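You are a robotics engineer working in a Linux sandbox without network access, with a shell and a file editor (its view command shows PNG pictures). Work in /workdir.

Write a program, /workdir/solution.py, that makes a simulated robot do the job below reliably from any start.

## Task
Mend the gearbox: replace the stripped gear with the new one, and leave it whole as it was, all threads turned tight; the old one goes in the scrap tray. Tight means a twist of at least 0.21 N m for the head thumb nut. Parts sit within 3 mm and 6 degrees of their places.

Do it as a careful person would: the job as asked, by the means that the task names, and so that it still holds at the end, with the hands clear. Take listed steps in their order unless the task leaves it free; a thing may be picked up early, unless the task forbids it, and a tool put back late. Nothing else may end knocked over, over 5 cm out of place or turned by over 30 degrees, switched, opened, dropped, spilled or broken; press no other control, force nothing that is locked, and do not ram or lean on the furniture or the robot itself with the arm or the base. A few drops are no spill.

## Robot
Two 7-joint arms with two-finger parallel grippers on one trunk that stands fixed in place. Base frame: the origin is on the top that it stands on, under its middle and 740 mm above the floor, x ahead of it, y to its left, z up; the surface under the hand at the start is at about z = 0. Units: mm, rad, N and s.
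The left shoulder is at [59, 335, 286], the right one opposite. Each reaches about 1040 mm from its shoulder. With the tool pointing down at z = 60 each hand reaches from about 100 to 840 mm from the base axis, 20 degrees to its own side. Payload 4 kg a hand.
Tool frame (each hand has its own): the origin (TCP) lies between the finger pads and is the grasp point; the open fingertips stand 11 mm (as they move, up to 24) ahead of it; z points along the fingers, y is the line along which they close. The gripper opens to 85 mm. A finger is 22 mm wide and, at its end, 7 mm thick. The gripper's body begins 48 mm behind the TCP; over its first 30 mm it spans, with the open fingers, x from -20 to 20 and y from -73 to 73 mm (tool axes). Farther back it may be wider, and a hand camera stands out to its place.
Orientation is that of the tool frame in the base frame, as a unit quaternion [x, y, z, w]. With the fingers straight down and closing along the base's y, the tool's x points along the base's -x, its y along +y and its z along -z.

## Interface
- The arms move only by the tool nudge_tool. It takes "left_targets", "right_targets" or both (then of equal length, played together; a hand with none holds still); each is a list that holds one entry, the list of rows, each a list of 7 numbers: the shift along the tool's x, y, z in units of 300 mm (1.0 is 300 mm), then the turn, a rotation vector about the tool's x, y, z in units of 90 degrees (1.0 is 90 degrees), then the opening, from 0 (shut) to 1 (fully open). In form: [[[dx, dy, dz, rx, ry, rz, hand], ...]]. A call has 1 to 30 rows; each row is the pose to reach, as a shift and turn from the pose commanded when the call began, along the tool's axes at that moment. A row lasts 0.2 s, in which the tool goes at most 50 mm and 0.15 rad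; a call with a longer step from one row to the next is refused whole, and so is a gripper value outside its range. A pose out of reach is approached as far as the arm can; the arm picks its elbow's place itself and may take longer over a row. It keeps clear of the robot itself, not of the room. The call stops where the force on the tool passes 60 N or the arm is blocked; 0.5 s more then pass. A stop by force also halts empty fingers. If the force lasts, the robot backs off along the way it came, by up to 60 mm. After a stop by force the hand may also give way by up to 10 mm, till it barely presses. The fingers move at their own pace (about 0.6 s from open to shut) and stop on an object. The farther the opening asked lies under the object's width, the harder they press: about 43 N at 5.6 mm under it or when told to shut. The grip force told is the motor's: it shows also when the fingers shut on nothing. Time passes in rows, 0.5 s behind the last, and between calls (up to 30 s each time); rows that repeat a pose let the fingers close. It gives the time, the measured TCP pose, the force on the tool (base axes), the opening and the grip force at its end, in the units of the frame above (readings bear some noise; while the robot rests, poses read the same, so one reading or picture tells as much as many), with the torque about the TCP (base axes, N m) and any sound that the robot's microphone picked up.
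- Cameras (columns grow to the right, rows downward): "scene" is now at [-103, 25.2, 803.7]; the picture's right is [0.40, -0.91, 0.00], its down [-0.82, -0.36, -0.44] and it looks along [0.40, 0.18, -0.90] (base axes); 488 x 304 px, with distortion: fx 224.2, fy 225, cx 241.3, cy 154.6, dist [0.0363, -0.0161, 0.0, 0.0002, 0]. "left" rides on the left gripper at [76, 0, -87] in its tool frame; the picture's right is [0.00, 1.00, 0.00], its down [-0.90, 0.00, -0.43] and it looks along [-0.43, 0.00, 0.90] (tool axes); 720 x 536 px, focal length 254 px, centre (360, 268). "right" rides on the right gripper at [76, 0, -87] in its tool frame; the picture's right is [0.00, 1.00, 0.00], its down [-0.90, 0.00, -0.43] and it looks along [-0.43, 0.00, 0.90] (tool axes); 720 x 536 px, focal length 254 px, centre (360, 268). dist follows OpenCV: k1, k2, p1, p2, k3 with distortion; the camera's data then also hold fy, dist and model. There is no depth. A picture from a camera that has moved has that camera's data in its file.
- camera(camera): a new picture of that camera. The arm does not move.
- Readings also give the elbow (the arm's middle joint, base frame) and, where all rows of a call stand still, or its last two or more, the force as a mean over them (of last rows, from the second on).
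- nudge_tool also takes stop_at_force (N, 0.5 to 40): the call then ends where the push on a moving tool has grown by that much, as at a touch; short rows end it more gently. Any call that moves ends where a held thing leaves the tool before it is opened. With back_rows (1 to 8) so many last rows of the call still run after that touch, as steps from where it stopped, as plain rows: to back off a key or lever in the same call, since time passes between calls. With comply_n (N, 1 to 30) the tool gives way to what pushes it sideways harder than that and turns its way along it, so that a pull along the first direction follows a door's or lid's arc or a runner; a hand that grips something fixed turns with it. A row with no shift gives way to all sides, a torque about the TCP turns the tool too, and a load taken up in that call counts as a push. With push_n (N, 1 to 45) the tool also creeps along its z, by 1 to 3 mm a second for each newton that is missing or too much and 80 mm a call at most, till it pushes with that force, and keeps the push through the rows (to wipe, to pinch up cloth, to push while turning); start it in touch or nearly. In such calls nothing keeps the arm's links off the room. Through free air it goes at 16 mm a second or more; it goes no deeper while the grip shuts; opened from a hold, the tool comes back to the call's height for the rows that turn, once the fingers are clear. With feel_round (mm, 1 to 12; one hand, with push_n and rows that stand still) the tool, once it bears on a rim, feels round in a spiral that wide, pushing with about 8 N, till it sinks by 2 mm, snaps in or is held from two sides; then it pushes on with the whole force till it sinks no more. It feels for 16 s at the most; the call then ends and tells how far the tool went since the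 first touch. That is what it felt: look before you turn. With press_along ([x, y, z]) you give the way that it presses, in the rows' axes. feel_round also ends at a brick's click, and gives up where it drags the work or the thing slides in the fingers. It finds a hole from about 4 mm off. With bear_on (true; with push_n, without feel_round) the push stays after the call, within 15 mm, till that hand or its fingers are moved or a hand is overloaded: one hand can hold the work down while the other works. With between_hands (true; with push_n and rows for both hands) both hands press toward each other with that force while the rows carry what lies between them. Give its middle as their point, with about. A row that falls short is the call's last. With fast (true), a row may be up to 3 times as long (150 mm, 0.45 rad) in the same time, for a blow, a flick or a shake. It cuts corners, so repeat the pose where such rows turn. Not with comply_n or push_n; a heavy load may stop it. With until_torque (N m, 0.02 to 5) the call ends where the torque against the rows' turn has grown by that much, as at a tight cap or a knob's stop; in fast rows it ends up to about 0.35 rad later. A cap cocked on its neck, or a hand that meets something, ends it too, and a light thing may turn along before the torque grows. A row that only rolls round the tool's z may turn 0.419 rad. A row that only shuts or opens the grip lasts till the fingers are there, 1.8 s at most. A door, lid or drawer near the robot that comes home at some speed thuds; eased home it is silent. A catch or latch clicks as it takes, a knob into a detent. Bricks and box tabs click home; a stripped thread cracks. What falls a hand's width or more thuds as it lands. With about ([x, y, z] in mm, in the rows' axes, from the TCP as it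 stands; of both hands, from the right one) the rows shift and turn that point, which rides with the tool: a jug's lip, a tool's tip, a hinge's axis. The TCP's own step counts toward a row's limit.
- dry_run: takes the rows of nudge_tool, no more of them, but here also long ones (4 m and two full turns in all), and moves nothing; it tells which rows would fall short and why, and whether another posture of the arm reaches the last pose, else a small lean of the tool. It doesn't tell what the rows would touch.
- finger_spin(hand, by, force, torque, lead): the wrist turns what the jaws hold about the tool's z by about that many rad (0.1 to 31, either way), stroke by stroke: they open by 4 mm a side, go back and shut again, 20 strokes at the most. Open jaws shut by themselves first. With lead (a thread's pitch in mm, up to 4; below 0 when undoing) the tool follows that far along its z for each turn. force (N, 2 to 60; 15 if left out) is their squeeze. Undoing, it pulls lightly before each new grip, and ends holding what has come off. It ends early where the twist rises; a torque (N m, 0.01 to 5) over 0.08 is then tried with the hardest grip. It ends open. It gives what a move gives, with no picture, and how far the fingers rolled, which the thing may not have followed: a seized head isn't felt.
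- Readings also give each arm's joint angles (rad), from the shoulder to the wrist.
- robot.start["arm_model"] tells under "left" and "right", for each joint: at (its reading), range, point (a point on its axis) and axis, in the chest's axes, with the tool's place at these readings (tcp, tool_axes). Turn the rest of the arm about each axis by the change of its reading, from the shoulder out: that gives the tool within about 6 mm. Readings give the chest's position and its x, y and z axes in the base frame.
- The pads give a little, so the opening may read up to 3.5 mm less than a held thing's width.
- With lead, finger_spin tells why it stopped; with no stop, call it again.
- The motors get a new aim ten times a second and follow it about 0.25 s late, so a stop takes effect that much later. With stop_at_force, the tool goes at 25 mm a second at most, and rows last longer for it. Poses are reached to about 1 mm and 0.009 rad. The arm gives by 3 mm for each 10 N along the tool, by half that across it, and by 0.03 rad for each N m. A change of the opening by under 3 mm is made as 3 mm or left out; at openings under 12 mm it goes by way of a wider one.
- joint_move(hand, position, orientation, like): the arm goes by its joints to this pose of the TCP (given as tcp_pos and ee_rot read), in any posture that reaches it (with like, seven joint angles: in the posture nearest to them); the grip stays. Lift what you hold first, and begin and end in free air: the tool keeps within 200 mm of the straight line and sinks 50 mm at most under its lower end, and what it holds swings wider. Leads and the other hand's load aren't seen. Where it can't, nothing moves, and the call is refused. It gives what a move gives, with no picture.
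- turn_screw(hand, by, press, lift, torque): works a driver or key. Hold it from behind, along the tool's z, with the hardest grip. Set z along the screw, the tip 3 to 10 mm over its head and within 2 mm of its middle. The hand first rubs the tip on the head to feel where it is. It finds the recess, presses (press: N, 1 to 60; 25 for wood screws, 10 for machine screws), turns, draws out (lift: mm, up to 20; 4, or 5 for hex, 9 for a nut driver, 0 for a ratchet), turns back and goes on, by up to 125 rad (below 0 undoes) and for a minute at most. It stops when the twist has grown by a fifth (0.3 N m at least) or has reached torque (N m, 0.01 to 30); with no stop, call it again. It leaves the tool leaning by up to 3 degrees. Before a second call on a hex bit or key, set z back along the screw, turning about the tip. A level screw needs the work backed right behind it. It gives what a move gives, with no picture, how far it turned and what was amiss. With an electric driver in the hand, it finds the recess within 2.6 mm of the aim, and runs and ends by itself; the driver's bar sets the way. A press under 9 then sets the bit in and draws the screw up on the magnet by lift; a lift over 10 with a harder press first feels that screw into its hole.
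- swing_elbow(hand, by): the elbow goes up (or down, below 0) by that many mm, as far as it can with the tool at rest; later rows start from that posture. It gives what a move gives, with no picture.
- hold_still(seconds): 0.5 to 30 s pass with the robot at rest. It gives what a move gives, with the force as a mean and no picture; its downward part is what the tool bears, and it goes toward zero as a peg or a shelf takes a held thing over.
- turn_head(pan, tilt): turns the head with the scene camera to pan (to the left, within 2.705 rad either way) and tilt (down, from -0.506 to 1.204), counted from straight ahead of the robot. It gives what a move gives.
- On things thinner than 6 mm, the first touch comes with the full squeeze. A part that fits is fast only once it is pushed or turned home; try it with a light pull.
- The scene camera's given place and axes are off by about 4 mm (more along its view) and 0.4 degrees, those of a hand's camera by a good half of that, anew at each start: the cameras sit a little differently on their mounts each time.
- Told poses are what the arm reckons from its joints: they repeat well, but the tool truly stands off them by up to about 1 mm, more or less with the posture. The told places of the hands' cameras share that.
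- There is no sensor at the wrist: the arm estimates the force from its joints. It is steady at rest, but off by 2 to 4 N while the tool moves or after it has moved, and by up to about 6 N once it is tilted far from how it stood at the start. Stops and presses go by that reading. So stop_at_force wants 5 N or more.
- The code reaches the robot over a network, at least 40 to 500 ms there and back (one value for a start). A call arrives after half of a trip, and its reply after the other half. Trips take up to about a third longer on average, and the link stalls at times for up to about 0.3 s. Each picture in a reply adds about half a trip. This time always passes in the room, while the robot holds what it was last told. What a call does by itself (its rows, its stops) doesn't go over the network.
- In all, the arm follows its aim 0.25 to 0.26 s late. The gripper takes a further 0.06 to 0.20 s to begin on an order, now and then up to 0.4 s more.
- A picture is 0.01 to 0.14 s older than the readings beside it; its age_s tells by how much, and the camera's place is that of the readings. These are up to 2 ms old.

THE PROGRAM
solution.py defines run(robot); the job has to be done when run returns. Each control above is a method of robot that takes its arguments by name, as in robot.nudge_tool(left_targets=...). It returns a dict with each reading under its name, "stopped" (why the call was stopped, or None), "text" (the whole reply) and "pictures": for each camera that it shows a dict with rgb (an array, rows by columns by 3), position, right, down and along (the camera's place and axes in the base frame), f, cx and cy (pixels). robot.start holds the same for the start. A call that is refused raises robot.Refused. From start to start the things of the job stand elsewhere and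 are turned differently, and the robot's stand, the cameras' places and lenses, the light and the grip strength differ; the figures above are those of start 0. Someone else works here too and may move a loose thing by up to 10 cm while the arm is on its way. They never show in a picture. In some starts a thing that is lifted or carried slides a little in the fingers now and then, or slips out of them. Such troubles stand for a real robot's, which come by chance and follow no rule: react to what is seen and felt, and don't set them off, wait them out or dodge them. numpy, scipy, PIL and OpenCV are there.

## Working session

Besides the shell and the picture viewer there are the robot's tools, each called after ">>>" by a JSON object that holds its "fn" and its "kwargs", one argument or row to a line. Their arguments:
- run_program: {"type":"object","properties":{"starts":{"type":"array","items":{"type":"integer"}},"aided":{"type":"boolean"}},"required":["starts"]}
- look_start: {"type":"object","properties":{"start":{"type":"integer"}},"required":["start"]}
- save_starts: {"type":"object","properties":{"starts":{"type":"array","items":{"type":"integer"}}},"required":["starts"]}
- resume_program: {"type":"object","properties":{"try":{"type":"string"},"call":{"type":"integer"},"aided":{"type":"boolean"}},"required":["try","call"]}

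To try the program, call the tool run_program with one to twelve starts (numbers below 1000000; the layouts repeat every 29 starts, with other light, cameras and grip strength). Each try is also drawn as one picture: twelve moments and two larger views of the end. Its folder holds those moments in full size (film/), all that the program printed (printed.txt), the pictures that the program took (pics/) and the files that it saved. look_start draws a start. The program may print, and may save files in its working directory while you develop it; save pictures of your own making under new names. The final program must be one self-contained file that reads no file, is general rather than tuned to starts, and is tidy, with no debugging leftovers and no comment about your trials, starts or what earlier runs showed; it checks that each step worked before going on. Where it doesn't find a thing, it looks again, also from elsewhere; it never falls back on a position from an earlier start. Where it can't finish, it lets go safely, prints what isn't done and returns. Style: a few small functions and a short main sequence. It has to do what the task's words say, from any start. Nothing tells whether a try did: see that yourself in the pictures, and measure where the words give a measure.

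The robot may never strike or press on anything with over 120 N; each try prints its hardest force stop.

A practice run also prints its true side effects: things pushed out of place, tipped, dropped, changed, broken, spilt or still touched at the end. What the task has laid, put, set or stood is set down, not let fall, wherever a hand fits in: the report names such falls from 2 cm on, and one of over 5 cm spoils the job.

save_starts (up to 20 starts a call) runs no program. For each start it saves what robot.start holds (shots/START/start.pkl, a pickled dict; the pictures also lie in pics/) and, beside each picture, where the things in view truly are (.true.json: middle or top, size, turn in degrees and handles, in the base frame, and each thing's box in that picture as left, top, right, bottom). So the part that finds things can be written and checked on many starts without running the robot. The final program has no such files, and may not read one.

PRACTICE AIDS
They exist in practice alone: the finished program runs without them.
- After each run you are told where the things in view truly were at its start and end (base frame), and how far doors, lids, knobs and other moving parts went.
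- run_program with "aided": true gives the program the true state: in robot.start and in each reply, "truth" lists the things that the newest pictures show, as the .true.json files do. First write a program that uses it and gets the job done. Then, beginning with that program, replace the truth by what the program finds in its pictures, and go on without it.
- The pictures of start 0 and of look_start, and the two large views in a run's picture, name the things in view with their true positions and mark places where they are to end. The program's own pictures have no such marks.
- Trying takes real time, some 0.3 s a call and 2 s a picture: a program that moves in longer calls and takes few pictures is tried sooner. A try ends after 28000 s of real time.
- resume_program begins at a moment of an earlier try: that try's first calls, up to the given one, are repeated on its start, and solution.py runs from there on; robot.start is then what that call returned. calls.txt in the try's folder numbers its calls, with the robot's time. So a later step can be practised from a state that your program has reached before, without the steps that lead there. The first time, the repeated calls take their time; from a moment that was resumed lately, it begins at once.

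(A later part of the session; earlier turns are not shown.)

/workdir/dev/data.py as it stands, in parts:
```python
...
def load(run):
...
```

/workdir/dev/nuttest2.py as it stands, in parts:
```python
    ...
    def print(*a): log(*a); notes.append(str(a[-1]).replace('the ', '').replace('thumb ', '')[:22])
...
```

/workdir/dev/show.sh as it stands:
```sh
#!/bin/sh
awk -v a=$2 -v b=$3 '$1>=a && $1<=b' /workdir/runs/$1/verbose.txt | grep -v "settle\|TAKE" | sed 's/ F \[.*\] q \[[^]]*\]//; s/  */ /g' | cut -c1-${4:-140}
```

```bash
cd /workdir && cat src/a_head.py src/d_hand.py src/c2_map.py
```

```text
"""Replace the stripped gear of the gearbox, working with the left hand and its camera.

Units are mm, N and degrees unless a name says otherwise. A pose is a 4 x 4 matrix in the
base frame; the frame of a part has its origin in the middle of its foot and z along its bore.
"""
import math
from contextlib import suppress
from dataclasses import dataclass

import cv2
import numpy as np
from scipy.ndimage import maximum_filter1d
from scipy.optimize import least_squares
from scipy.spatial import ConvexHull
from scipy.spatial.transform import Rotation


# ---------------------------------------------------------------- poses

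def shift(x=0.0, y=0.0, z=0.0):
    pose = np.eye(4)
    pose[:3, 3] = x, y, z
    return pose


def turn(x=0.0, y=0.0, z=0.0):
    """Rotation by a rotation vector in degrees."""
    pose = np.eye(4)
    pose[:3, :3] = cv2.Rodrigues(np.radians([x, y, z]))[0]
    return pose


def apply(pose, points):
    return points @ pose[:3, :3].T + pose[:3, 3]


def inverse(pose):
    return np.linalg.inv(pose)


def rotvec(pose):
    return Rotation.from_matrix(pose[:3, :3]).as_rotvec(degrees=True)


def yaw_of(pose):
    return math.degrees(math.atan2(pose[1, 0], pose[0, 0]))


def tilt_of(pose):
    return math.degrees(math.acos(np.clip(pose[2, 2], -1, 1)))


def nudged(pose, by):
    """Shift a pose and turn it about its own origin, both along the base axes."""
    return shift(*(pose[:3, 3] + by[:3])) @ turn(*by[3:]) @ shift(*-pose[:3, 3]) @ pose


def change(start, goal):
    """The nudge that takes one pose to another."""
    return np.r_[goal[:3, 3] - start[:3, 3], rotvec(goal @ inverse(start))]


def at_height(pose, z):
    return shift(z=z - pose[2, 3]) @ pose


def upright(pose, z):
    return shift(*pose[:2, 3], z) @ turn(z=yaw_of(pose))


def wrap(angle, period=360):
    return (angle + period / 2) % period - period / 2


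def all_yaws(period):
    """Turns that show a shape of this period in all its ways, none more than need be."""
    return np.arange(-period / 2, period / 2, 10) if period else [0]


def alike(a, b, distance, angle):
    """True if two poses differ by less than this along and about each axis."""
    return bool((np.abs(change(a, b)) < np.repeat((distance, angle), 3)).all())


def apart(a, b):
    """Horizontal distance between two poses."""
    return float(np.linalg.norm(a[:2, 3] - b[:2, 3]))


# ---------------------------------------------------------------- hand

class Setback(Exception):
    """A step did not work out and may be tried again."""


def heading_of(pose):
    return wrap(yaw_of(pose) + 180)


def wrist_of(pose):
    return pose[:3, 3] - 310 * pose[:3, 2]


def jaws(opening):
    """Fingers and palm in the tool's frame."""
    tip, solids = tip_ahead(opening), [box('black', 19, 64, -80, -50)]
    for side in (1, -1):
        solids += [box('black', 11, 3.8, tip - 38, tip, shift(y=side * (opening / 2 + 3.6))),
                   box('black', 14, 14, -60, tip - 33, shift(y=side * (opening / 2 + 15)))]
    return solids


SPARE = 12.0    # the jaws open this much wider than a part
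WRIST = [disc('black', 62, -300, -120), disc('black', 45, -120, -85), box('black', 30, 22, -115, -75, shift(68))]


def steps(start, goal, length):
    """Poses along the straight way from start to goal, each short enough for a row."""
    way = change(start, goal)
    count = max(1, math.ceil(np.linalg.norm(way[:3]) / length), math.ceil(np.linalg.norm(way[3:]) / 8))
    return [nudged(start, way * k / count) for k in range(1, count + 1)]


class Hand:
    """One arm; pose is where it is told to be, measured where it reads."""

    def __init__(self, robot, side):
        self.robot, self.side = robot, side
        self.held = self.offset = None
        self.read(robot.start)
        self.pose, self.opening = self.measured, 85.0
        self.camera = inverse(self.measured) @ camera_pose(robot.start['pictures'][side])
        self.mount = np.eye(4)
        self.shoulder = np.array(robot.start['arm_model'][side]['point'][1][:2])

    def read(self, reply):
        self.text = reply['text']
        self.width = reply[self.side + '_gripper_width']
        self.joints = reply[self.side + '_joint angles']
        rotation = Rotation.from_quat(reply[self.side + '_ee_rot']).as_rotvec(degrees=True)
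        self.measure(shift(*reply[self.side + '_tcp_pos']) @ turn(*rotation))
        return reply

    def measure(self, pose):
        self.measured = pose
        if self.held:
            self.held.pose = pose @ self.offset

    def look(self):
        picture = self.robot.camera(camera=self.side)['pictures'][self.side]
        self.measure(camera_pose(picture) @ inverse(self.camera))
        return View(picture, self.mount, placed(jaws(self.width), self.measured))

    def call(self, control, **arguments):
        """Use a control that moves the arm by itself."""
        try:
            reply = self.read(getattr(self.robot, control)(hand=self.side, **arguments))
        except self.robot.Refused as refusal:
            raise Setback(f'{control} was refused: {refusal}')
        self.pose = self.measured
        return reply

    def spin(self, until, **how):
        """Turn a nut stroke by stroke until the reply tells of the end; the turns made, or None."""
        turns = 0.0
        for _ in range(8):
            turns += abs(self.call('finger_spin', **how)['fingers rolled']) / math.tau
            if until in self.text:
                return turns
            if turns > THREAD_TURNS + 2:
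                break
        return None

    def rows(self, path):
        """The poses as nudge_tool takes them; turns go on past a half turn without a jump."""
        rows, before = [], np.zeros(3)
        for move in inverse(self.pose) @ np.array(path):
            rotation = rotvec(move)
            if np.linalg.norm(rotation - before) > 180:
                rotation *= 1 - 360 / np.linalg.norm(rotation)
            rows.append([*move[:3, 3] / 300, *rotation / 90, self.opening / 85])
            before = rotation
        return {self.side + '_targets': [np.array(rows).tolist()]}

    def follow(self, path, **options):
        """Play the poses as rows; True if a touch ended the way."""
        for first in range(0, len(path), 22):
            part, width = path[first:first + 22], self.width
            reply = self.read(self.robot.nudge_tool(**self.rows(part), **options))
            if self.held and self.opening == 0 and self.width < width - 4:
                self.held.lost, name, self.held = True, self.held.name, None
                self.pose = self.measured if reply['stopped'] else part[-1]
                raise Setback(f'the {name} slipped out of the fingers')
            if 'changed by as much' in self.text:
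                way = part[-1][:3, 3] - self.pose[:3, 3]
                self.pose = shift(*way * (way @ (self.measured - self.pose)[:3, 3]) / (way @ way)) @ self.pose
                return True
            if reply['stopped'] or 'out of reach' in self.text:
                self.pose = self.measured
                raise Setback(reply['stopped'] or 'a pose was out of reach')
            self.pose = nudged(part[-1], 0.25 * change(part[-1], self.measured))
        return False

    def move(self, goal, length=25.0, **options):
        return self.follow(steps(self.pose, goal, length), **options)

    def feel(self, rise, force):
        """Go straight up or down until the force has grown by so much; True at a touch."""
        return self.move(shift(z=rise) @ self.pose, 4.0, stop_at_force=force)

    def grip(self, opening):
        self.opening = min(85.0, opening)
        self.follow([self.pose])

    def hold(self, part):
        self.held, self.offset, self.opening = part, inverse(self.measured) @ part.pose, 0

    def release(self):
        self.held = None
        self.grip(self.width + SPARE)

    def bottom(self):
        """The height of the lowest point of the hand and its load."""
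        return span(self.shape(), self.measured)[0]

    def righted(self):
        """The tool's pose at heading 0 that stands the load on the origin, as upright as the hand can lean."""
        grasp, shape = inverse(self.offset), self.shape(self.width + SPARE)
        axis = np.cross(grasp[:3, 2], (0, 0, -1))
        for lean in range(60, 0, -5):
            pose = turn(*axis * max(0, 180 - tilt_of(grasp) - lean) / (np.linalg.norm(axis) + 1e-9)) @ grasp
            if span(shape, pose)[0] > span(self.held.shape, pose @ self.offset)[0] - 4:
                break
        return shift(z=-span(shape, pose)[0]) @ turn(z=-heading_of(pose)) @ pose

    def stance(self, pose):
        """Bearing and distance of the wrist from the shoulder, and the heading counted from that bearing."""
        x, y = wrist_of(pose)[:2] - self.shoulder
        bearing = math.degrees(math.atan2(y, x))
        return np.array([bearing, math.hypot(x, y), 171 + wrap(heading_of(pose) - bearing - 171)])

    def strain(self, pose):
        """How near a pose brings the elbow and the last joint to their ends, and the wrist to the trunk."""
        _, distance, roll = self.stance(pose)
        return (max(0, 400 - distance, 10 * (distance - 680)) + 4 * max(0, 30 - roll, roll - 290)
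                + 6 * max(0, 150 - wrist_of(pose)[0]))

    def way(self, goal):
        """Poses from here to a goal; the wrist keeps off the shoulder and rolls within its range."""
        def frame(bearing, distance, roll):
            return shift(*self.shoulder) @ turn(z=bearing) @ shift(distance) @ turn(z=roll)

        start, end = self.stance(self.pose), self.stance(goal)
        roll = 171 - math.degrees(self.joints[4] + self.joints[6])
        start[2] = roll + wrap(start[2] - roll)
        first, last = inverse(frame(*start)) @ self.pose, inverse(frame(*end)) @ goal
        count = max(len(steps(self.pose, goal, 20)), math.ceil(abs(end[2] - start[2]) / 8))
        shares = np.linspace(0, 1, count + 1)
        stances = start + np.outer(shares, end - start)
        stances[:, 1] = 1 / ((1 - shares) / start[1] + shares / end[1])
        return [frame(*stance) @ nudged(first, share * change(first, last)) for share, stance in zip(shares, stances)]

    def reaches(self, path):
        return 'short' not in self.robot.dry_run(**self.rows(path[::-1 - len(path) // 29][::-1]))['text']

    def rest_at(self, pose, posture):
        """Go by the joints to a pose in free air."""
        self.call('joint_move', position=pose[:3, 3].tolist(), like=posture,
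                  orientation=Rotation.from_matrix(pose[:3, :3]).as_quat().tolist())

    def shape(self, opening=None):
        """The hand and its load in the tool's frame."""
        return jaws(opening or self.width) + WRIST + (placed(self.held.shape, self.offset) if self.held else [])


# ---------------------------------------------------------------- height map

CELL = 2.0
GRID = np.stack(np.meshgrid(np.arange(-100, 700, CELL), np.arange(-600, 600, CELL), [0.0]), -1)[:, :, 0]


def cells(points):
    return (points[..., :2] - GRID[0, 0, :2]) / CELL


def relief(shape):
    """The height of the solids over each cell."""
    heights = np.zeros(GRID.shape[:2], np.float32)
    for _, vertices in sorted(shape, key=lambda solid: solid[1][:, 2].max()):
        fill(heights, cells(vertices), vertices[:, 2].max())
    return heights


def brush(radius):
    return cv2.getStructuringElement(cv2.MORPH_ELLIPSE, (2 * round(radius / CELL) + 1,) * 2)


def sunk(heights, points):
    """How far the deepest of the points lies under the heights."""
    return float((lookup(heights, cells(points)) - points[:, 2]).max())


def bare_table(view, known):
    """The cells that a picture shows as one stretch of smooth, pale table, known things aside."""
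    view.hide(known)
    pixels, smooth = view.project(GRID), cv2.GaussianBlur(view.log, (0, 0), 0.8)
    seen = lookup(view.hidden, pixels) == 0
    tint = lookup(smooth, pixels)
    flat = seen & (lookup(np.hypot(*np.gradient(smooth.mean(2))), pixels) < 0.022)
    pale = flat & (tint.mean(2) > np.percentile(tint[flat].mean(1), 90) - 0.5)
    bare = pale & (np.ptp(tint - np.median(tint[pale], 0), axis=2) < 0.1)
    _, patches = cv2.connectedComponents(cv2.morphologyEx(bare.astype(np.uint8), cv2.MORPH_OPEN, brush(12)))
    return patches == np.bincount(patches.ravel())[1:].argmax() + 1


def clutter_heights(views, known):
    """Whatever is neither table nor known is taken to rise steeply from its edge."""
    free = np.any([bare_table(view, known) for view in views], 0) | (cv2.dilate(relief(known), brush(10)) > 0)
    free = cv2.morphologyEx(free.astype(np.uint8), cv2.MORPH_CLOSE, brush(15))
    depth = CELL * cv2.distanceTransform(1 - free, cv2.DIST_L2, 5)
    return np.where(free, 0, np.minimum(15 + 1.4 * depth, 200)).astype(np.float32)
```

```bash
cd /workdir && cat src/e_bench.py
```

```text
# ---------------------------------------------------------------- bench

LOOKOUTS = [shift(x, y, 330) @ tool(yaw, 28) for x, y, yaw in (
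    (290, 200, 70), (290, 20, 90), (290, -150, 90), (270, 330, 30), (380, 150, 90), (220, -280, 90))]
POSTURE = [0.0, 0.4, -0.4, 1.8, -0.3, 0.8, 1.9]
PARKED = shift(330, -480, 430) @ tool(0), [-0.9, 0.2, -0.3, 1.4, 0.0, 1.5, 2.0]
PROBES = [np.array([x, y, 0, 0, 0, yaw]) for x, y, yaw in (
    (0, 0, 0), (0, 0, 0), (1.2, 0, 0.8), (-1.2, 0, -0.8), (0, 1.2, 1.6), (0, -1.2, -1.6),
    (1.6, 1.6, 0.4), (-1.6, -1.6, -0.4), (1.6, -1.6, 2.4), (-1.6, 1.6, -2.4))]
GLIMPSED, SEEN, SURE = 0.3, 0.55, 0.78


class Bench:
    """What is known about the table, and the moves of the working hand over it."""

    def __init__(self, robot):
        self.robot, self.hand, self.other = robot, Hand(robot, 'left'), Hand(robot, 'right')
        self.old, self.new = make_gear('stripped gear', 'tan'), make_gear('new gear', 'green')
        self.stack = make_stack()
        self.built = [self.old, *self.stack]
        whole = PLATE + [solid for part in self.built for solid in placed(part.shape, shift(z=part.seat))]
        self.gearbox, self.tray = Thing('gearbox', whole, 360), Thing('scrap tray', TRAY, 90)
        self.clutter, self.heading, self.grip = None, 90.0, None

    # Seeing

    def survey(self):
        """Find the gearbox, the new gear and the tray, and map what else stands about."""
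        self.other.rest_at(*PARKED)
        self.hand.rest_at(LOOKOUTS[0], POSTURE)
        scores, views = dict.fromkeys((self.gearbox, self.new, self.tray), SEEN), []
        for lookout in LOOKOUTS:
            self.hand.move(lookout)
            views.append(self.hand.look())
            for thing in scores:
                poses = [shift(*lookout[:2, 3]) @ turn(z=yaw) for yaw in all_yaws(thing.period)]
                _, pose = scan(views[-1:], thing.shape, poses, around(300, 5), 5)
                score, pose = track(views[-1], thing.shape, pose, thing.period, around(20, 1.3))
                if score > scores[thing]:
                    scores[thing], thing.pose, thing.lost = score, pose, False
            if len(views) >= 3 and not any(thing.lost for thing in scores):
                break
        else:
            raise Setback('not found: ' + ', '.join(thing.name for thing in scores if thing.lost))
        views += self.calibrate()
        feet = [(0, 0), *(self.robot.start['arm_model'][side]['point'][0][:2] for side in ('left', 'right'))]
        bases = [disc('steel', 64, 0, 60, shift(*foot)) for foot in feet]
        known = [solid for thing in scores for solid in placed(thing.shape, thing.pose)]
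        self.clutter = np.maximum(clutter_heights(views, known), relief(bases))

    def calibrate(self):
        """Measure the mast from several sides, and with it how the camera sits on the hand."""
        box, views = self.gearbox, []
        self.hand.mount, self.heading = np.eye(4), 90 + wrap(yaw_of(box.pose) - 90, 180)
        for yaw, pitch in ((self.heading, 30), (0, 0), (110, 0), (215, 0)):
            self.hand.move(shift(*box.pose[:2, 3], 195) @ tool(yaw, pitch))
            views.append(self.hand.look())
            if pitch:
                _, box.pose = best(*(track(views[0], box.shape, box.pose @ turn(z=half), 360) for half in (0, 180)))
        box.pose, self.hand.mount = refine(views, box.shape, box.pose, (5, 5, 5, 0, 0, 3), (2, 2, 3, 0.3, 0.3, 0.3))
        if min(match(view, box.shape, box.pose) for view in views) < 0.45:
            raise Setback('the gearbox does not show clearly')
        box.pose, self.heading = at_height(box.pose, 0), 90 + wrap(yaw_of(box.pose) - 90, 180)
        for part in self.built:
            part.pose, part.lost = box.pose @ shift(z=part.seat), False
        return views

    def on_mast(self, part):
        return apart(part.pose, self.gearbox.pose) < 4 and part.pose[2, 3] < MAST_TOP and tilt_of(part.pose) < 20

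    def by_gearbox(self, pose):
        return apart(pose, self.gearbox.pose) < 105

    def assembly(self):
        """The solids of the gearbox as it now stands."""
        parts = [part for part in (self.new, *self.built) if not part.lost and self.on_mast(part)]
        return placed(FRAME, self.gearbox.pose) + [solid for part in parts for solid in placed(part.shape, part.pose)]

    def heights(self, but=None):
        """The height of all that is known, but for one thing and what the hand holds."""
        solids = placed(FRAME, self.gearbox.pose)
        for thing in (self.tray, self.new, *self.built):
            if not thing.lost and thing not in (but, self.hand.held):
                solids += placed(TRAY_WALLS if thing is self.tray else thing.shape, thing.pose)
        return np.maximum(self.clutter, relief(solids))

    def spot(self, view, thing, lying, radius):
        """Where within a radius a thing that lies like this fits the picture best."""
        places = lying[:3, 3] + around(radius, 4)
        places = places[lookup(self.clutter, cells(places)) < 30]
        if thing.lost:
            places[:, 2] -= span(thing.shape, lying)[0]
        if thing.lost and thing.seat:
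            places[:, 2] += lookup(self.heights(), cells(places))
        places = places[np.linalg.norm(places[:, :2] - self.gearbox.pose[:2, 3], axis=1) > 20]
        period = thing.period if abs(lying[2, 2]) > 0.7 else 360
        poses = [nudged(lying, [0, 0, 0, 0, 0, yaw]) for yaw in all_yaws(period)]
        _, pose = scan([view], thing.shape, poses, places - lying[:3, 3], 4)
        return track(view, thing.shape, pose, period)

    def spot_on_mast(self, view, part):
        """How far down the mast a part is, and how it is turned."""
        shape, top = part.shape, part.seat + span(part.shape)[1]
        if top < MAST_TOP:
            shape = [solid for solid in shape if solid[0] != 'hole']
            view.hide(placed([disc('steel', 5, top, MAST_TOP)], self.gearbox.pose))
        pose = shift(*self.gearbox.pose[:2, 3], part.pose[2, 3]) @ turn(z=yaw_of(part.pose))
        if part.lost:
            poses = [at_height(pose, z) @ turn(z=yaw) for yaw in all_yaws(part.period)
                     for z in (part.seat, PIN_TOP, MAST_SHOULDER, MAST_TOP) if z >= part.seat]
            _, pose = scan([view], shape, poses, around(0, 1), 3, exposed=0.4)
        score, pose = track(view, shape, pose, part.period, around(0, 1), lift=4, exposed=0.4)
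        pose[:3, 3] = *self.gearbox.pose[:2, 3], part.seat if abs(pose[2, 3] - part.seat) < part.play else pose[2, 3]
        return score, pose

    def look_for(self, thing):
        """A new picture in which the other loose parts are masked."""
        view = self.hand.look()
        for other in (self.new, *self.built):
            if other is not thing and not other.lost and not self.on_mast(other):
                view.hide(placed(other.shape, other.pose))
        return view

    def see(self, thing):
        """Measure a thing anew, which may have been moved; it counts as lost if it does not show."""
        view = self.look_for(thing)
        if self.on_mast(thing):
            score, pose = self.spot_on_mast(view, thing)
        else:
            view.hide([] if self.by_gearbox(thing.pose) else self.assembly())
            score, pose = track(view, thing.shape, thing.pose, thing.period)
            score, pose = best((score + 0.05, pose), self.spot(view, thing, thing.pose, 115))
        thing.lost = score < SEEN
        if not thing.lost:
            thing.pose = pose
        return not thing.lost

    def look_from(self, goal, thing):
        """A list with the picture from a pose, empty if the hand can't get there."""
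        if not (self.allowed(goal) and self.hand.reaches(self.route(goal))):
            return []
        self.travel(goal)
        return [self.look_for(thing)]

    def study(self, part, place):
        """Measure from three sides how a part lies at about a place."""
        sides = np.array([shift(x, y) @ tool(0, 30) for x, y in ((20, 80), (100, 0), (20, -80))])
        rounds = [shift(*place, 90) @ turn(z=yaw) @ sides for yaw in ALL_ROUND]
        goals = min(rounds, key=lambda goals: sum(self.effort(goal) if self.allowed(goal) else 1000 for goal in goals))
        views = [view for goal in goals for view in self.look_from(goal, part)]
        score, pose = locate(views, part, place) if len(views) > 1 else (0, part.pose)
        return score, upright(pose, 0) if tilt_of(pose) < 10 and pose[2, 3] < 4 else pose

    def glimpse(self, view, thing, radius):
        """Where a thing that may have tumbled fits the picture best."""
        ways = TUMBLES if thing.seat else TUMBLES[:1]
        found = [self.spot(view, thing, upright(thing.pose, 0) @ way, radius) for way in ways]
        return max(found, key=lambda finding: finding[0] - tilt_of(finding[1]) / 1000)

    def sight(self, view, part, radius):
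        """Where a part is, on the mast or else by a closer look; one that shows against the table goes first."""
        (score, pose), on_mast = self.glimpse(view, part, radius), self.spot_on_mast(view, part)
        if on_mast[0] > max(SEEN, 0.85 * score):
            return SURE, on_mast[1]
        view.hide(self.assembly())
        score, pose = best((0.7 * score, pose), self.glimpse(view, part, radius))
        middle = pose @ shift(z=span(part.shape)[1] / 2)
        return self.study(part, middle[:2, 3]) if score > GLIMPSED else (score, pose)

    def search(self, thing):
        """Look for a lost thing from over where it was, then from the lookouts; the gearbox misleads easily."""
        above = [(shift(*thing.pose[:2, 3], 220) @ tool(yaw, 30), 200) for yaw in (self.heading, 0)]
        doubts = []
        for lookout, radius in above + [(pose, 500) for pose in LOOKOUTS]:
            for view in self.look_from(lookout, thing):
                view.hide([disc('steel', 15, 0, 15, shift(*pose[:2, 3])) for score, pose in doubts if score > GLIMPSED])
                score, pose = (self.sight if thing.seat else self.glimpse)(view, thing, radius)
                if score >= (SURE if self.by_gearbox(pose) else SEEN):
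                    thing.pose, thing.lost = pose, False
                    return
                doubts.append((score, pose))
        score, pose = best((0, None), *doubts)
        if score < SEEN:
            raise Setback(f'the {thing.name} is not to be seen')
        thing.pose, thing.lost = pose, False

    def find(self, thing):
        if thing.lost or not self.see(thing):
            self.search(thing)

    # Moving

    def route(self, goal):
        """The way to the goal, or to as low over it as is clear; a load is carried no higher than need be."""
        hand, heights = self.hand, np.maximum(cv2.dilate(self.heights(), brush(12)), 32) + 8
        way, bulk = hand.way(goal), cloud(hand.shape())
        floors = [pose[2, 3] + sunk(heights, apply(pose, bulk)) for pose in way]
        needs = maximum_filter1d(floors, 3)
        ahead = np.maximum.accumulate(needs[::-1])[::-1]
        behind, direct = np.maximum.accumulate(needs), np.array(way)[:, 2, 3]
        levels = np.minimum(ahead, behind) if hand.held else np.maximum(ahead, direct)
        first, *middle, last = map(at_height, way, levels)
        corners = [hand.pose, first, first, *middle, last, last, at_height(goal, max(floors[-1], goal[2, 3]))]
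        return [pose for leg in zip(corners, corners[1:]) for pose in steps(*leg, 25)]

    def travel(self, goal):
        self.hand.follow(self.route(goal))

    def choose(self, poses, opening, heights):
        """The first of the tool's poses that is clear and in reach."""
        bulk, failed = cloud(self.hand.shape(opening), 4), []
        for pose in poses:
            if sunk(heights, apply(pose, bulk)) < 1 and not any(alike(pose, other, 48, 12) for other in failed):
                if self.hand.reaches([*self.route(pose), pose]):
                    return pose
                failed.append(pose)
        raise Setback('no pose of the hand is clear and in reach')

    def effort(self, pose):
        """How awkward a pose of the tool is; at the mast, only how far it is off the usual heading."""
        askew = abs(wrap(heading_of(pose) - self.heading))
        if apart(pose, self.gearbox.pose) < 20:
            return askew
        return self.hand.strain(pose) + 0.3 * askew + 300 * abs(pose[2, 1])

    def allowed(self, pose):
        """True where the tool points down, the arm is at ease and the wrist keeps off what stands behind."""
        beyond = wrist_of(pose)[0] - self.gearbox.pose[0, 3]
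        return tilt_of(pose) > 115 and self.hand.strain(pose) < 250 and beyond < 185

    def handiest(self, poses):
        return sorted(filter(self.allowed, poses), key=self.effort)

    def parking(self, part):
        """The tool's poses that stand a part on the table, the best ones first."""
        best = shift(*part.aside) @ self.gearbox.pose
        turns = np.array([turn(z=self.heading + yaw) for yaw in range(0, 360, 30)]) @ self.hand.righted()
        poses = np.concatenate([shift(*place) @ turns for place in self.gearbox.pose[:3, 3] + around(320, 16)])
        return sorted(filter(self.allowed, poses), key=lambda pose: self.effort(pose) + apart(pose, best))

    def grasp(self, part, grips):
        """Choose the first of the grips that can be had; the tool's pose in the frame of the part."""
        heights = self.heights(part)
        for self.grip in grips:
            with suppress(Setback):
                pose = self.choose(self.handiest(part.pose @ self.grip.poses), self.grip.width + SPARE, heights)
                return inverse(part.pose) @ pose
        raise Setback(f'the fingers cannot get at the {part.name}')

    def reach(self, part, grips):
        """Bring the open jaws round a part, looking again on the way."""
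        for _ in range(6):
            if part.lost:
                self.search(part)
            expected, grasp = part.pose, self.grasp(part, grips)
            self.hand.grip(self.grip.width + SPARE)
            self.travel(expected @ grasp)
            if self.see(part) and alike(expected, part.pose, 8, 8):
                break
        else:
            raise Setback(f'the {part.name} does not stay in view')
        goal = part.pose @ grasp
        self.hand.move(at_height(goal, self.hand.pose[2, 3]))
        if self.hand.feel(goal[2, 3] - self.hand.pose[2, 3], 10) and self.hand.pose[2, 3] > goal[2, 3] + 4:
            raise Setback(f'the fingers met something on the way to the {part.name}')

    def take(self, part):
        if self.hand.held is not part:
            self.reach(part, part.grips)
            self.hand.grip(0)
            if abs(self.hand.width - self.grip.width) > 3.5:
                raise Setback(f'the fingers missed the {part.name}')
            self.hand.hold(part)

    def take_upright(self, part):
        """Take a part by its first grip; one that has tumbled or is hemmed in is laid aside first."""
        for _ in range(4):
            self.take(part)
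            if self.grip is part.grips[0] and tilt_of(part.pose) < 3:
                return
            self.lay_aside(part)
        raise Setback(f'the {part.name} does not come to stand upright')

    def lift_off(self, part):
        if self.on_mast(part) and self.hand.feel(MAST_TOP + 8 - part.pose[2, 3], 15):
            raise Setback(f'the {part.name} sticks on the mast')

    def lower(self, floor, force=6):
        """Let the load down until it touches; how far above the floor it then is."""
        self.hand.feel(floor - 6 - self.hand.bottom(), force)
        return self.hand.bottom() - floor

    def release(self):
        self.hand.release()
        self.travel(self.hand.pose)

    def set_down(self, part, floor):
        if self.lower(floor) > 10:
            raise Setback(f'something is under the {part.name}')
        part.lost = tilt_of(part.pose) > 5
        if not part.lost:
            part.pose = upright(part.pose, floor)
        self.hand.release()
        self.hand.move(self.hand.pose @ shift(z=-20))
        self.travel(self.hand.pose)
        self.find(part)

    # Steps of the job

    def twist(self, nut, until, **how):
        """Turn the nut with the fingers straight down; the turns made, or None if the end does not come."""
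        self.reach(nut, nut.grips[1:2])
        return self.hand.spin(until, **how)

    def unscrew(self, nut):
        if self.twist(nut, 'come off', by=-25, force=30, lead=-1.0) is None:
            raise Setback('the nut does not come off')
        nut.pose = self.hand.measured @ inverse(self.grip.poses[0])
        self.hand.hold(nut)

    def lay_aside(self, part):
        """Put a part on a free patch of the table beside the gearbox, as upright as the hand can turn it."""
        self.take(part)
        self.lift_off(part)
        obstacles = cv2.dilate(self.heights(), brush(30))
        self.travel(self.choose(self.parking(part), self.hand.width + SPARE, obstacles))
        self.set_down(part, 0)

    def in_tray(self, gear):
        return np.abs((inverse(self.tray.pose) @ gear.pose)[:3, 3]).max() < 25

    def scrap(self, gear):
        self.take_upright(gear)
        self.lift_off(gear)
        for _ in range(5):
            if self.tray.lost:
                self.search(self.tray)
            expected = self.tray.pose
            turns = np.array([turn(z=self.heading + yaw) for yaw in ALL_ROUND]) @ self.hand.righted()
            poses = self.handiest(shift(*expected[:2, 3], TRAY_FLOOR) @ turns)
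            self.travel(self.choose(poses, self.hand.width + SPARE, self.heights()))
            if self.see(self.tray) and apart(expected, self.tray.pose) < 6:
                break
        self.set_down(gear, TRAY_FLOOR)
        if not (self.see(self.tray) and self.in_tray(gear)):
            raise Setback('the stripped gear is not in the tray')

    def over_seat(self, part):
        """The tool's pose that has the held part over its seat at its present height, turned as it was if it can."""
        askew = wrap(yaw_of(self.gearbox.pose) + heading_of(inverse(self.hand.offset)) - self.heading)
        if part.period and abs(askew) > 80:
            askew = wrap(askew, part.period)
        heading = self.heading + askew * bool(part.period)
        return shift(*self.gearbox.pose[:2, 3], self.hand.bottom()) @ turn(z=heading) @ self.hand.righted()

    def slide_on(self, part):
        """Let the held part down the mast, a little to the side where it catches; how far over its seat it ends."""
        if not self.on_mast(part):
            self.travel(self.over_seat(part))
        for probe in PROBES:
            if part.pose[2, 3] > MAST_TOP - 15:
                score, pose = track(self.hand.look(), part.shape, part.pose, part.period, lift=1, exposed=0.3)
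                if score > SEEN:
                    part.pose = pose
                    self.hand.hold(part)
            self.hand.move(nudged(self.hand.pose, change(self.hand.measured, self.over_seat(part)) + probe))
            gap = self.lower(part.seat, 8)
            if gap < min(5, (MAST_TOP - part.seat) / 2):
                return gap
            self.hand.feel(4, 15)
        raise Setback(f'the {part.name} does not go down to its seat')

    def seated(self, part):
        error = change(self.gearbox.pose @ shift(z=part.seat), part.pose)
        return self.on_mast(part) and abs(error[2]) < 5 and (not part.period or abs(wrap(error[5], part.period)) < 2.5)

    def fit(self, part):
        for _ in range(4):
            self.take_upright(part)
            if self.slide_on(part) < -3 and part.seat == THREAD_START:
                self.lay_aside(part)
                part.pose = overturned(part.shape, part.pose)
                raise Setback('the nut slides over its thread, so it is upside down')
            self.release()
            self.find(part)
            if self.seated(part):
                return
        raise Setback(f'the {part.name} does not sit right')

    def screw_on(self, nut):
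        if self.on_mast(nut):
            self.unscrew(nut)
            self.lay_aside(nut)
        nut.seat = THREAD_START
        self.fit(nut)
        tighten = dict(force=20, lead=1.0, torque=0.35)
        turns = self.twist(nut, 'rose to the torque', by=25, **tighten)
        if turns is None or abs(turns - THREAD_TURNS) > 1.3:
            raise Setback('the nut does not get tight at the end of its thread')
        for _ in range(3):          # a jolt can end the turning short of the torque
            self.hand.call('finger_spin', by=0.5, **tighten)
        self.release()

    def let_go(self):
        """Stand down what the hand holds, open it and lift it clear."""
        part = self.hand.held
        if part:
            try:
                self.lay_aside(part)
            except Setback:
                if self.hand.held:
                    self.lower(0)
                part.lost = True
        self.hand.release()
        with suppress(Setback):
            self.hand.move(at_height(self.hand.pose, max(300, self.hand.pose[2, 3])))
            self.hand.move(LOOKOUTS[0])
        if self.hand.pose[2, 3] < 200:
            raise Setback('the hand does not come clear')
        self.hand.rest_at(LOOKOUTS[0], POSTURE)

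    def make_room(self, part):
        """Move the loose parts that lie close to one that gives trouble."""
        self.search(part)
        for other in (self.new, *self.stack):
            if other is not part and not (other.lost or self.on_mast(other)) and apart(other.pose, part.pose) < 90:
                self.lay_aside(other)

    def attempt(self, step, *things):
        """Do a step of the job, starting it anew after a setback; True once it has worked."""
        for retry in range(6):
            try:
                if retry:
                    self.let_go()
                if retry == 2 and things:
                    self.make_room(*things)
                step(*things)
                return True
            except Setback as setback:
                print('Setback:', setback)
                for thing in things:
                    thing.lost = thing is not self.hand.held
        return False


def run(robot):
    bench = Bench(robot)
    *stack, nut = bench.stack
    plan = [(bench.survey,), (bench.unscrew, nut),
            *((bench.lay_aside, part) for part in (nut, *reversed(stack))),
            (bench.scrap, bench.old),
            *((bench.fit, part) for part in (bench.new, *stack)),
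            (bench.screw_on, nut)]
    while plan and bench.attempt(*plan[0]):
        plan.pop(0)
    with suppress(Setback):
        bench.let_go()
    for step, *things in plan:
        print('Not done:', step.__name__.replace('_', ' '), *(thing.name for thing in things))
    if not plan:
        print('The gearbox is mended.')
```

```bash
cd /workdir && dev/show.sh 043_start118 340 366 200; echo; dev/show.sh 043_start119 500 521 200; echo;  dev/show.sh 043_start119 1068 1082 200
```

```text
 341.5 . l [ 315.9 -130.8 300.2] h129 p60 w85.2 
 345.0 . l [290.8 200.2 329.4] h70 p28 w85.2 
 346.4 . l [290.4 200.1 329.5] h70 p28 w85.2 
 346.4 FIT thumb nut
 346.4 SEARCH thumb nut
 351.6 . l [ 293.9 -142.5 219.3] h90 p30 w85.2 
 351.6 track #16 0.56 [ 361.9 -154.7 6. ] y58.6 t0
 351.6 track #16 0.41 [ 325.6 -331.1 16.1] y-162.7 t90
 351.6 track #16 0.54 [ 362. -154.6 19. ] y58.6 t180
 351.6 track #16 0.15 [317.4 -86.2 137.5] y58.6 t0
 351.6 track #16 0.43 [ 460.7 -134.9 23.4] y58.6 t0
 351.6 track #16 0.41 [ 325.6 -331.1 16.1] y-162.7 t90
 351.6 track #16 0.43 [ 459.2 -129.2 36.4] y58.6 t180
 357.2 . l [ 377.2 -135.9 150.3] h105 p30 w85.2 
 360.6 . l [434.1 -38.3 136. ] h105 p30 w85.2 
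 364.4 . l [532. -95.2 222.4] h105 p30 w85.2 
 364.4 study #17 0.47 thumb nut [ 460.7 -134.9] [ 462.7 -149.9 -2.4] y-74.5 t76 true [327.0, -350.0, 15.0] -170.0 tilt 90 ERR [141.8 201.7 -15.8] -0.0 15s

 504.5 . l [290.4 200.4 329.6] h70 p28 w41.6 
 504.5 track #33 0.66 [408.3 57.4 23.4] y150.3 t0
 504.5 track #33 0.38 [ 349.6 -112.8 46. ] y-103.7 t90
 504.5 track #33 0.59 [358. -82.7 43. ] y150.3 t180
 504.5 track #33 0.38 [317.4 -91.1 139.8] y150.3 t0
 504.5 track #33 0.66 [408.3 57.4 23.4] y150.3 t0
 504.5 track #33 0.29 [413.6 36.2 42.3] y-110.6 t90
 504.5 track #33 0.65 [408.4 57.3 36.4] y150.3 t180
 516.1 . l [531. 60.1 232.4] h173 p29 w41.6 
 519.3 . l [450.1 -13.8 166.1] h-135 p30 w41.6 

1069.6 . l [419. -97.7 164.5] h105 p29 w85.2 
1072.8 . l [ 416.2 -290.6 89.6] h120 p30 w85.2 
1076.2 . l [ 445.6 -181.4 144.8] h120 p30 w85.2 
1080.0 . l [ 554.8 -210. 222.3] h120 p30 w85.2 
1080.0 study #98 0.40 thumb nut [ 495.8 -268.1] [ 505.7 -249.3 26.7] y-146.0 t86 true [193.0, -23.0, 15.0] -137.0 tilt 0 ERR [ 316.5 -231.6 12.2] -0.0 14s
```

```bash
cd /workdir && cat dev/logs.py && ls shots | head -40 && python3 - <<'E'
import json,glob,re
rows=[]
for d in sorted(glob.glob('shots/*'),key=lambda s:int(s.split('/')[-1]) if s.split('/')[-1].isdigit() else -1)[:29]:
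    T={}
    for f in glob.glob(d+'/**/*.true.json',recursive=True):
        j=json.load(open(f))
        for t in (j if isinstance(j,list) else j.get('things',[])):
            T[t['name']]=t
    if not T: continue
    g=[t for n,t in T.items() if 'thumb' in n]
    if not g: continue
    g=g[0]['centre']
    def rel(n):
        t=[t for k,t in T.items() if n in k]
        if not t: return None
        c=t[0].get('centre') or t[0].get('middle') or t[0].get('top')
        return [round(c[0]-g[0]),round(c[1]-g[1])],t[0].get('yaw'),(t[0].get('size') if n=='leaflet' else '')
    print(d,g[:2],'leaf',rel('leaflet'),'new',rel('new gear')[0] if rel('new gear') else None,'tray',rel('scrap')[0] if rel('scrap') else None)
E
```

```text
import pickle,glob,numpy as np,cv2,sys,os
def load_src():
    S={}
    src=''.join(open('/workdir/src/'+f).read() for f in sorted(os.listdir('/workdir/src')) if f.endswith('.py'))
    exec(compile(src,'src','exec'),S); return S
def entries(pat):
    for f in sorted(glob.glob(f'/workdir/runs/{pat}/log.pkl')):
        L,cl=pickle.load(open(f,'rb'))
        for i,e in enumerate(L):
            e['run']=f.split('/')[-2]; e['i']=i; e['clutter']=cl; yield e
def rgb(e): return cv2.imdecode(e['pic']['rgb'],1)
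def view(S,e):
    p=dict(e['pic']); p['rgb']=rgb(e)
    return S['View'](p,e['mount'],S['placed'](S['jaws'](e['width']),e['tool']))
def truth(e,name):
    for t in e['truth']:
        if t['name'].endswith(name) and 'centre' in t: return t
def montage(tiles,n,path):
    h,w=tiles[0].shape[:2]; tiles=tiles+[np.zeros_like(tiles[0])]*(-len(tiles)%n)
    cv2.imwrite(path,np.vstack([np.hstack(tiles[i:i+n]) for i in range(0,len(tiles),n)])[...,::-1])
def crop(im,c,r,size,text=''):
    t=cv2.resize(cv2.getRectSubPix(im,(int(2*r),int(2*r)),(float(c[0]),float(c[1]))),(size,size),interpolation=cv2.INTER_CUBIC)
    cv2.putText(t,text,(2,10),0,0.35,(255,0,255),1); return t
HT = {'new gear': 23, 'stripped gear': 23, 'bearing block': 12, 'swash plate': 18, 'rotor head': 30, 'shaft collar': 14, 'thumb nut': 13, 'scrap tray': 26}
def things(S):
    return {t.name:t for t in [S['make_gear']('stripped gear','tan'),S['make_gear']('new gear','green'),*S['make_stack'](),S['Thing']('scrap tray',S['TRAY'],90)]}
def true_pose(S,e,name):
    t=truth(e,name)
    if t is None or t['tilt']>3: return None
    return S['shift'](*t['centre'])@S['turn'](z=t['yaw'])@S['shift'](0,5*(name=='swash plate'),-HT[name]/2)
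def bench_at(S,e):
    class H0:
        held=None
        def look(self): return view(S,e)
    b=S['Bench'].__new__(S['Bench']); b.hand=H0(); T=things(S); b.old,b.new,b.tray=T['stripped gear'],T['new gear'],T['scrap tray']
    b.stack=[T[n] for n in ('bearing block','shaft collar','swash plate','rotor head','thumb nut')]; b.built=[b.old,*b.stack]
    b.gearbox=T['gearbox']=S['Thing']('gearbox',S['PLATE'],360); b.clutter=e['clutter']
    for n,t in T.items():
        p,t.lost=e['state'][n]; t.pose=None if p is None else p.copy()
    if e['held']: b.hand.held=T[e['held']]
    return b,T
0
1
10
11
12
13
14
15
16
17
18
19
2
20
21
22
23
24
25
26
27
28
3
33
4
5
6
7
8
9
shots/0 [315.0, -90.0] leaf ([233, 66], -90.0, [420.0, 193.0, 265.0]) new [-173, 81] tray [-50, 372]
shots/1 [265.0, -140.0] leaf ([238, 56], -82.0, [420.0, 193.0, 265.0]) new [-149, 218] tray [-44, 410]
shots/2 [315.0, -90.0] leaf ([201, 112], -77.0, [420.0, 193.0, 265.0]) new [-122, 155] tray [-62, 415]
shots/3 [315.0, -90.0] leaf ([197, 54], -84.0, [420.0, 193.0, 265.0]) new [-149, 77] tray [-96, 414]
shots/4 [315.0, -90.0] leaf ([212, 228], -86.0, [420.0, 193.0, 265.0]) new [-148, 283] tray [0, 442]
shots/5 [265.0, -90.0] leaf ([227, 82], -91.0, [420.0, 193.0, 265.0]) new [-107, 210] tray [-24, 369]
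shots/6 [315.0, -140.0] leaf ([241, 76], -81.0, [420.0, 193.0, 265.0]) new [-143, 174] tray [-27, 425]
shots/7 [265.0, -140.0] leaf ([270, 65], -86.0, [420.0, 193.0, 265.0]) new [-70, 209] tray [-17, 401]
shots/8 [265.0, -140.0] leaf ([279, 48], -96.0, [420.0, 193.0, 265.0]) new [-31, 207] tray [-8, 433]
shots/9 [265.0, -140.0] leaf ([252, 164], -87.0, [420.0, 193.0, 265.0]) new [-28, 203] tray [23, 369]
shots/10 [315.0, -90.0] leaf ([215, 78], -84.0, [420.0, 193.0, 265.0]) new [-70, 176] tray [-16, 397]
shots/11 [315.0, -140.0] leaf ([253, 35], -94.0, [420.0, 193.0, 265.0]) new [-99, 154] tray [11, 403]
shots/12 [265.0, -140.0] leaf ([278, 48], -86.0, [420.0, 193.0, 265.0]) new [-53, 191] tray [-20, 418]
shots/13 [265.0, -140.0] leaf ([288, 126], -93.0, [420.0, 193.0, 265.0]) new [-9, 214] tray [-38, 426]
shots/14 [315.0, -90.0] leaf ([233, 63], -99.0, [420.0, 193.0, 265.0]) new [-154, 72] tray [-110, 368]
shots/15 [265.0, -140.0] leaf ([215, 76], -99.0, [420.0, 193.0, 265.0]) new [-124, 187] tray [76, 396]
shots/16 [265.0, -140.0] leaf ([254, 115], -97.0, [420.0, 193.0, 265.0]) new [-149, 354] tray [-98, 189]
shots/17 [315.0, -90.0] leaf ([223, 105], -82.0, [420.0, 193.0, 265.0]) new [-150, 220] tray [-75, 391]
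shots/18 [265.0, -140.0] leaf ([257, 104], -87.0, [420.0, 193.0, 265.0]) new [-51, 199] tray [36, 388]
shots/19 [315.0, -90.0] leaf ([265, 61], -93.0, [420.0, 193.0, 265.0]) new [-165, 121] tray [31, 359]
shots/20 [315.0, -140.0] leaf ([233, 90], -80.0, [420.0, 193.0, 265.0]) new [-66, 256] tray [94, 410]
shots/21 [265.0, -140.0] leaf ([284, 125], -95.0, [420.0, 193.0, 265.0]) new [-34, 153] tray [-64, 321]
shots/22 [265.0, -140.0] leaf ([290, 60], -90.0, [420.0, 193.0, 265.0]) new [-15, 197] tray [132, 410]
shots/23 [265.0, -140.0] leaf ([269, 111], -94.0, [420.0, 193.0, 265.0]) new [-11, 218] tray [-12, 422]
shots/24 [315.0, -90.0] leaf ([270, 142], -92.0, [420.0, 193.0, 265.0]) new [81, 311] tray [-96, 384]
shots/25 [265.0, -90.0] leaf ([237, 67], -81.0, [420.0, 193.0, 265.0]) new [-52, 165] tray [23, 437]
shots/26 [265.0, -140.0] leaf ([233, 97], -90.0, [420.0, 193.0, 265.0]) new [-53, 240] tray [-14, 449]
shots/27 [315.0, -90.0] leaf ([239, 195], -82.0, [420.0, 193.0, 265.0]) new [-64, 178] tray [-81, 381]
shots/28 [315.0, -90.0] leaf ([201, 98], -82.0, [420.0, 193.0, 265.0]) new [-22, 254] tray [32, 442]
```

```bash
cd /workdir && ls runs/043_start119 runs/043_start119/film | head -30; python3 - <<'E'
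import json,glob
for f in glob.glob('shots/3/**/*.true.json',recursive=True):
    j=json.load(open(f))
    for t in (j if isinstance(j,list) else j.get('things',[])):
        if 'leaflet' in t['name']: print(f,t)
E
```

```text
runs/043_start119:
calls.txt
film
film.png
log.pkl
pics
printed.txt
solution.py
verbose.txt

runs/043_start119/film:
00_0s.png
01_39s.png
02_259s.png
03_357s.png
04_474s.png
05_590s.png
06_814s.png
07_990s.png
08_1316s.png
09_1802s.png
10_1999s.png
11_2201s.png
shots/3/pics/000_scene.true.json {'name': 'leaflet', 'centre': [512.0, -36.0, 133.0], 'size': [420.0, 193.0, 265.0], 'yaw': -84.0, 'tilt': 0, 'foot_top_z': [0.0, 265.0], 'box': [249, 41, 371, 133]}
shots/3/pics/000_right.true.json {'name': 'leaflet', 'centre': [512.0, -36.0, 133.0], 'size': [420.0, 193.0, 265.0], 'yaw': -84.0, 'tilt': 0, 'foot_top_z': [0.0, 265.0], 'box': [257, 208, 579, 396]}
shots/3/pics/000_left.true.json {'name': 'leaflet', 'centre': [512.0, -36.0, 133.0], 'size': [420.0, 193.0, 265.0], 'yaw': -84.0, 'tilt': 0, 'foot_top_z': [0.0, 265.0], 'box': [0, 173, 375, 395]}
```

```bash
cd /workdir && cat src/b_models.py
```

```text
# ---------------------------------------------------------------- shapes

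# Each colour's log(R, G, B) less the table's, and weights on these that rise by about 1 into it.
COLOURS = {
    'background': ((-9.0, -9.0, -9.0), (0.0, 0.0, 0.0)),
    'hole': ((-9.0, -9.0, -9.0), (-0.2, -0.2, -0.2)),
    'steel': ((-0.4, -0.4, -0.4), (0.2, 0.2, 0.2)),
    'knurl': ((-0.4, -0.4, -0.4), (-0.2, -0.2, -0.2)),
    'red': ((-0.1, -1.4, -1.5), (0.8, -0.4, -0.4)),
    'black': ((-1.7, -1.7, -1.7), (-0.4, -0.4, -0.4)),
    'green': ((-1.0, -0.3, -0.8), (-1.0, 1.6, -0.6)),
    'blue': ((-1.7, -1.1, -0.5), (-0.8, 0.0, 0.8)),
    'brass': ((-0.3, -0.5, -1.2), (0.0, 1.2, -1.2)),
    'tan': ((-0.25, -0.35, -0.65), (-0.6, 4.9, -4.3)),
}
TINTS, WEIGHTS = np.array(list(COLOURS.values())).transpose(1, 0, 2)
BACKGROUND, HOLE, STEEL, KNURL, RED = range(5)


def prism(colour, corners, z0, z1, at=np.eye(4)):
    """A convex solid: its colour and its vertices."""
    return colour, apply(at, np.array([(x, y, z) for z in (z0, z1) for x, y in corners], float))


def box(colour, x, y, z0, z1, at=np.eye(4)):
    return prism(colour, [(-x, -y), (x, -y), (x, y), (-x, y)], z0, z1, at)


def disc(colour, radius, z0, z1, at=np.eye(4)):
    angles = np.linspace(0, 2 * math.pi, 36, endpoint=False)
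    return prism(colour, radius * np.c_[np.cos(angles), np.sin(angles)], z0, z1, at)


def rod(colour, radius, start, end, height, yaw):
    """A level cylinder that points away from the bore."""
    return disc(colour, radius, start, end, turn(z=yaw) @ shift(z=height) @ turn(y=90))


def faces(colour, radius, height, at=np.eye(4)):
    """A round mark on both ends of a part."""
    return [disc(colour, radius, z, z, at) for z in (0, height)]


def gear_shape(colour):
    return [disc(colour, 40.7, 0, 9), disc('steel', 14, 22, 23), *faces('hole', 5.3, 23)]


def block_shape():
    corners = [(i * x, j * y) for x, y in ((64, 9), (58, 15)) for i in (1, -1) for j in (1, -1)]
    return [prism('red', corners, 0, 12), *faces('steel', 11.7, 12)]


def swash_shape():
    pins = [rod('steel', *size, 5, yaw) for size in ((1.5, 24, 29), (2.6, 29, 34)) for yaw in (30, 150, 270)]
    return [disc('blue', 23.8, 0, 9.5), disc('steel', 14.2, 17, 18), *faces('hole', 5.3, 18), *pins]


def rotor_shape():
    solids = [disc('black', 15, 0, 30)]
    for yaw in (0, 180):
        fork = turn(z=yaw) @ shift(x=55)
        solids += [rod('steel', 6, 15, 22, 20, yaw), rod('black', 8, 22, 43, 20, yaw),
                   box('black', 12, 8, 12, 15, fork), box('black', 12, 8.1, 25, 27.5, fork)]
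    return solids


def placed(shape, pose):
    return [(colour, apply(pose, vertices)) for colour, vertices in shape]


def cloud(shape, spacing=5.0):
    """Points that cover the solids' surfaces."""
    points = []
    for _, vertices in shape:
        lines = (np.linspace(low, high, 2 + int((high - low) / spacing))
                 for low, high in zip(vertices.min(0), vertices.max(0)))
        grid = np.stack(np.meshgrid(*lines), -1).reshape(-1, 3)
        planes = ConvexHull(vertices, qhull_options='QJ').equations
        depth = -(grid @ planes[:, :3].T + planes[:, 3]).max(1)
        points += [vertices, grid[(depth > -0.01) & (depth < spacing)]]
    return np.concatenate(points)


def span(shape, pose=np.eye(4)):
    """The lowest and the highest z of the solids at a pose."""
    z = apply(pose, np.concatenate([vertices for _, vertices in shape]))[:, 2]
    return z.min(), z.max()


def overturned(shape, pose):
    """The pose that has a shape in the same place with its ends changed over."""
    return pose @ turn(x=180) @ shift(z=-span(shape)[1])


PIN_TOP = 70
MAST_SHOULDER = 129
MAST_TOP = 142
THREAD_START = 136
THREAD_TURNS = 6
TRAY_FLOOR = 4
PLATE = [box('black', 80, 65, 0, 6), disc('brass', 7, 32, 42, shift(y=49))]
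FRAME = [*PLATE, box('steel', 61, 44, 6, 30, shift(y=12)), disc('steel', 5, 30, MAST_TOP),
         *(disc('steel', radius, 30, top, shift(x)) for x in (-52, 52) for radius, top in ((6, 56), (2.5, PIN_TOP)))]
TRAY = [box('red', 64.5, 64.5, 0, 25.5)]
TRAY_WALLS = [box('red', 65, 65, 0, TRAY_FLOOR),
              *(box('red', 2.5, 65, 0, 26, turn(z=yaw) @ shift(62.5)) for yaw in range(0, 360, 90))]


# ---------------------------------------------------------------- parts and their grips

ALL_ROUND = range(0, 360, 15)
ACROSS = (0, 180)
TUMBLES = [turn(x=0), turn(x=-90), turn(x=180)]


def tool(yaw, pitch=0.0):
    """Fingers down; with pitch the wrist leans toward yaw and the camera comes over the fingertips."""
    return turn(z=yaw) @ turn(y=180 + pitch)


def tip_ahead(opening):
    """How far the fingertips stand ahead of the TCP."""
    return 53 * math.sqrt(1 - (opening / 114 - 0.079) ** 2) - 28.8


@dataclass(eq=False)
class Grip:
    width: float                    # between the jaws
    poses: list                     # of the tool in the frame of the part, all as good


@dataclass(eq=False)
class Thing:
    """Something to be found; a part of the gearbox also tells where it sits and how it is taken."""
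    name: str
    shape: list
    period: int                     # turn after which it looks the same; 0 if it is round
    seat: float = 0.0               # height of its foot in the gearbox
    grips: tuple = ()               # the first serves at the mast, the others to get it free and upright
    reversible: bool = False        # looks the same with either end up
    play: float = 20.0              # seen this near to its seat, it can be nowhere else
    aside: tuple = (-100, -60)      # where it is best laid down, counted from the gearbox
    pose: np.ndarray = None
    lost: bool = True


def clasp(width, frames, pitch, yaws, depth=6):
    """A grip with the wrist toward one of the yaws and the fingertips this far past the origin of one of the frames."""
    reach = shift(z=depth - tip_ahead(width))
    return Grip(width, [frame @ tool(yaw + 180 * (pitch < 0), pitch) @ reach for frame in frames for yaw in yaws])


def from_above(width, lip, pitches=(30, 0), yaws=ALL_ROUND):
    """Grips on an upright part, the fingertips lip above its foot; with pitch the mast passes the palm."""
    heights = (lip + 10 * math.cos(lean) + 11 * math.sin(lean) for lean in np.radians(pitches))
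    return [clasp(width, [shift(z=z)], pitch, yaws, 10) for pitch, z in zip(pitches, heights)]


def by_rim(width, z, yaws=ALL_ROUND):
    """Grips across a round part on its side or overturned; the first ones turn it up the farthest."""
    return [clasp(width, [shift(z=z)], pitch, yaws) for pitch in (55, 90, -120, -140, -165)]


def by_arm(width, z, rolls):
    """Grips beside the middle of a long part or else at its end, rolled about its length."""
    return [clasp(width, [shift(x, 0, z) @ turn(x=angle) for x in (out, -out) for angle in {roll, -roll}], 0, ACROSS)
            for roll in rolls for out in (33, 54)]


def make_gear(name, colour):
    return Thing(name, gear_shape(colour), 0, 32, from_above(28, 10) + by_rim(81, 4.5))


def make_stack():
    """What sits on the mast above the gear, from the bottom up."""
    collar = [disc('brass', 10.9, 0, 14), *faces('hole', 5.3, 14)]
    nut = [disc('knurl', 16.05, 0, 13), *faces('steel', 16, 13), *faces('hole', 3.1, 13)]
    block_grips = from_above(30, 1.5, yaws=ACROSS) + by_arm(30, 8, [0]) + by_arm(30, 12.5, [0]) + by_arm(12, 6, [90])
    rotor_grips = (from_above(30, 7, yaws=(0, 180, 20, 160, 200, 340)) + by_arm(16, 20, (0, 70, 90))
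                   + by_rim(30, 15, ACROSS) + by_arm(16, 20, [170]))
    nut_grips = from_above(31, 2.5) + from_above(31, 6.5) + by_rim(31, 6.5)[:2] + by_rim(31, -1)[2:]
    return [Thing('bearing block', block_shape(), 180, 56, block_grips, True, play=7, aside=(0, 170)),
            Thing('shaft collar', collar, 0, 68, from_above(22, 1.5) + from_above(22, 6.5) + by_rim(22, 7), True),
            Thing('swash plate', swash_shape(), 120, 82, from_above(28, 11) + by_rim(48, 3.5, (30, 150, 270))),
            Thing('rotor head', rotor_shape(), 180, 100, rotor_grips, aside=(0, -150)),
            Thing('thumb nut', nut, 0, 130, nut_grips, True)]
```

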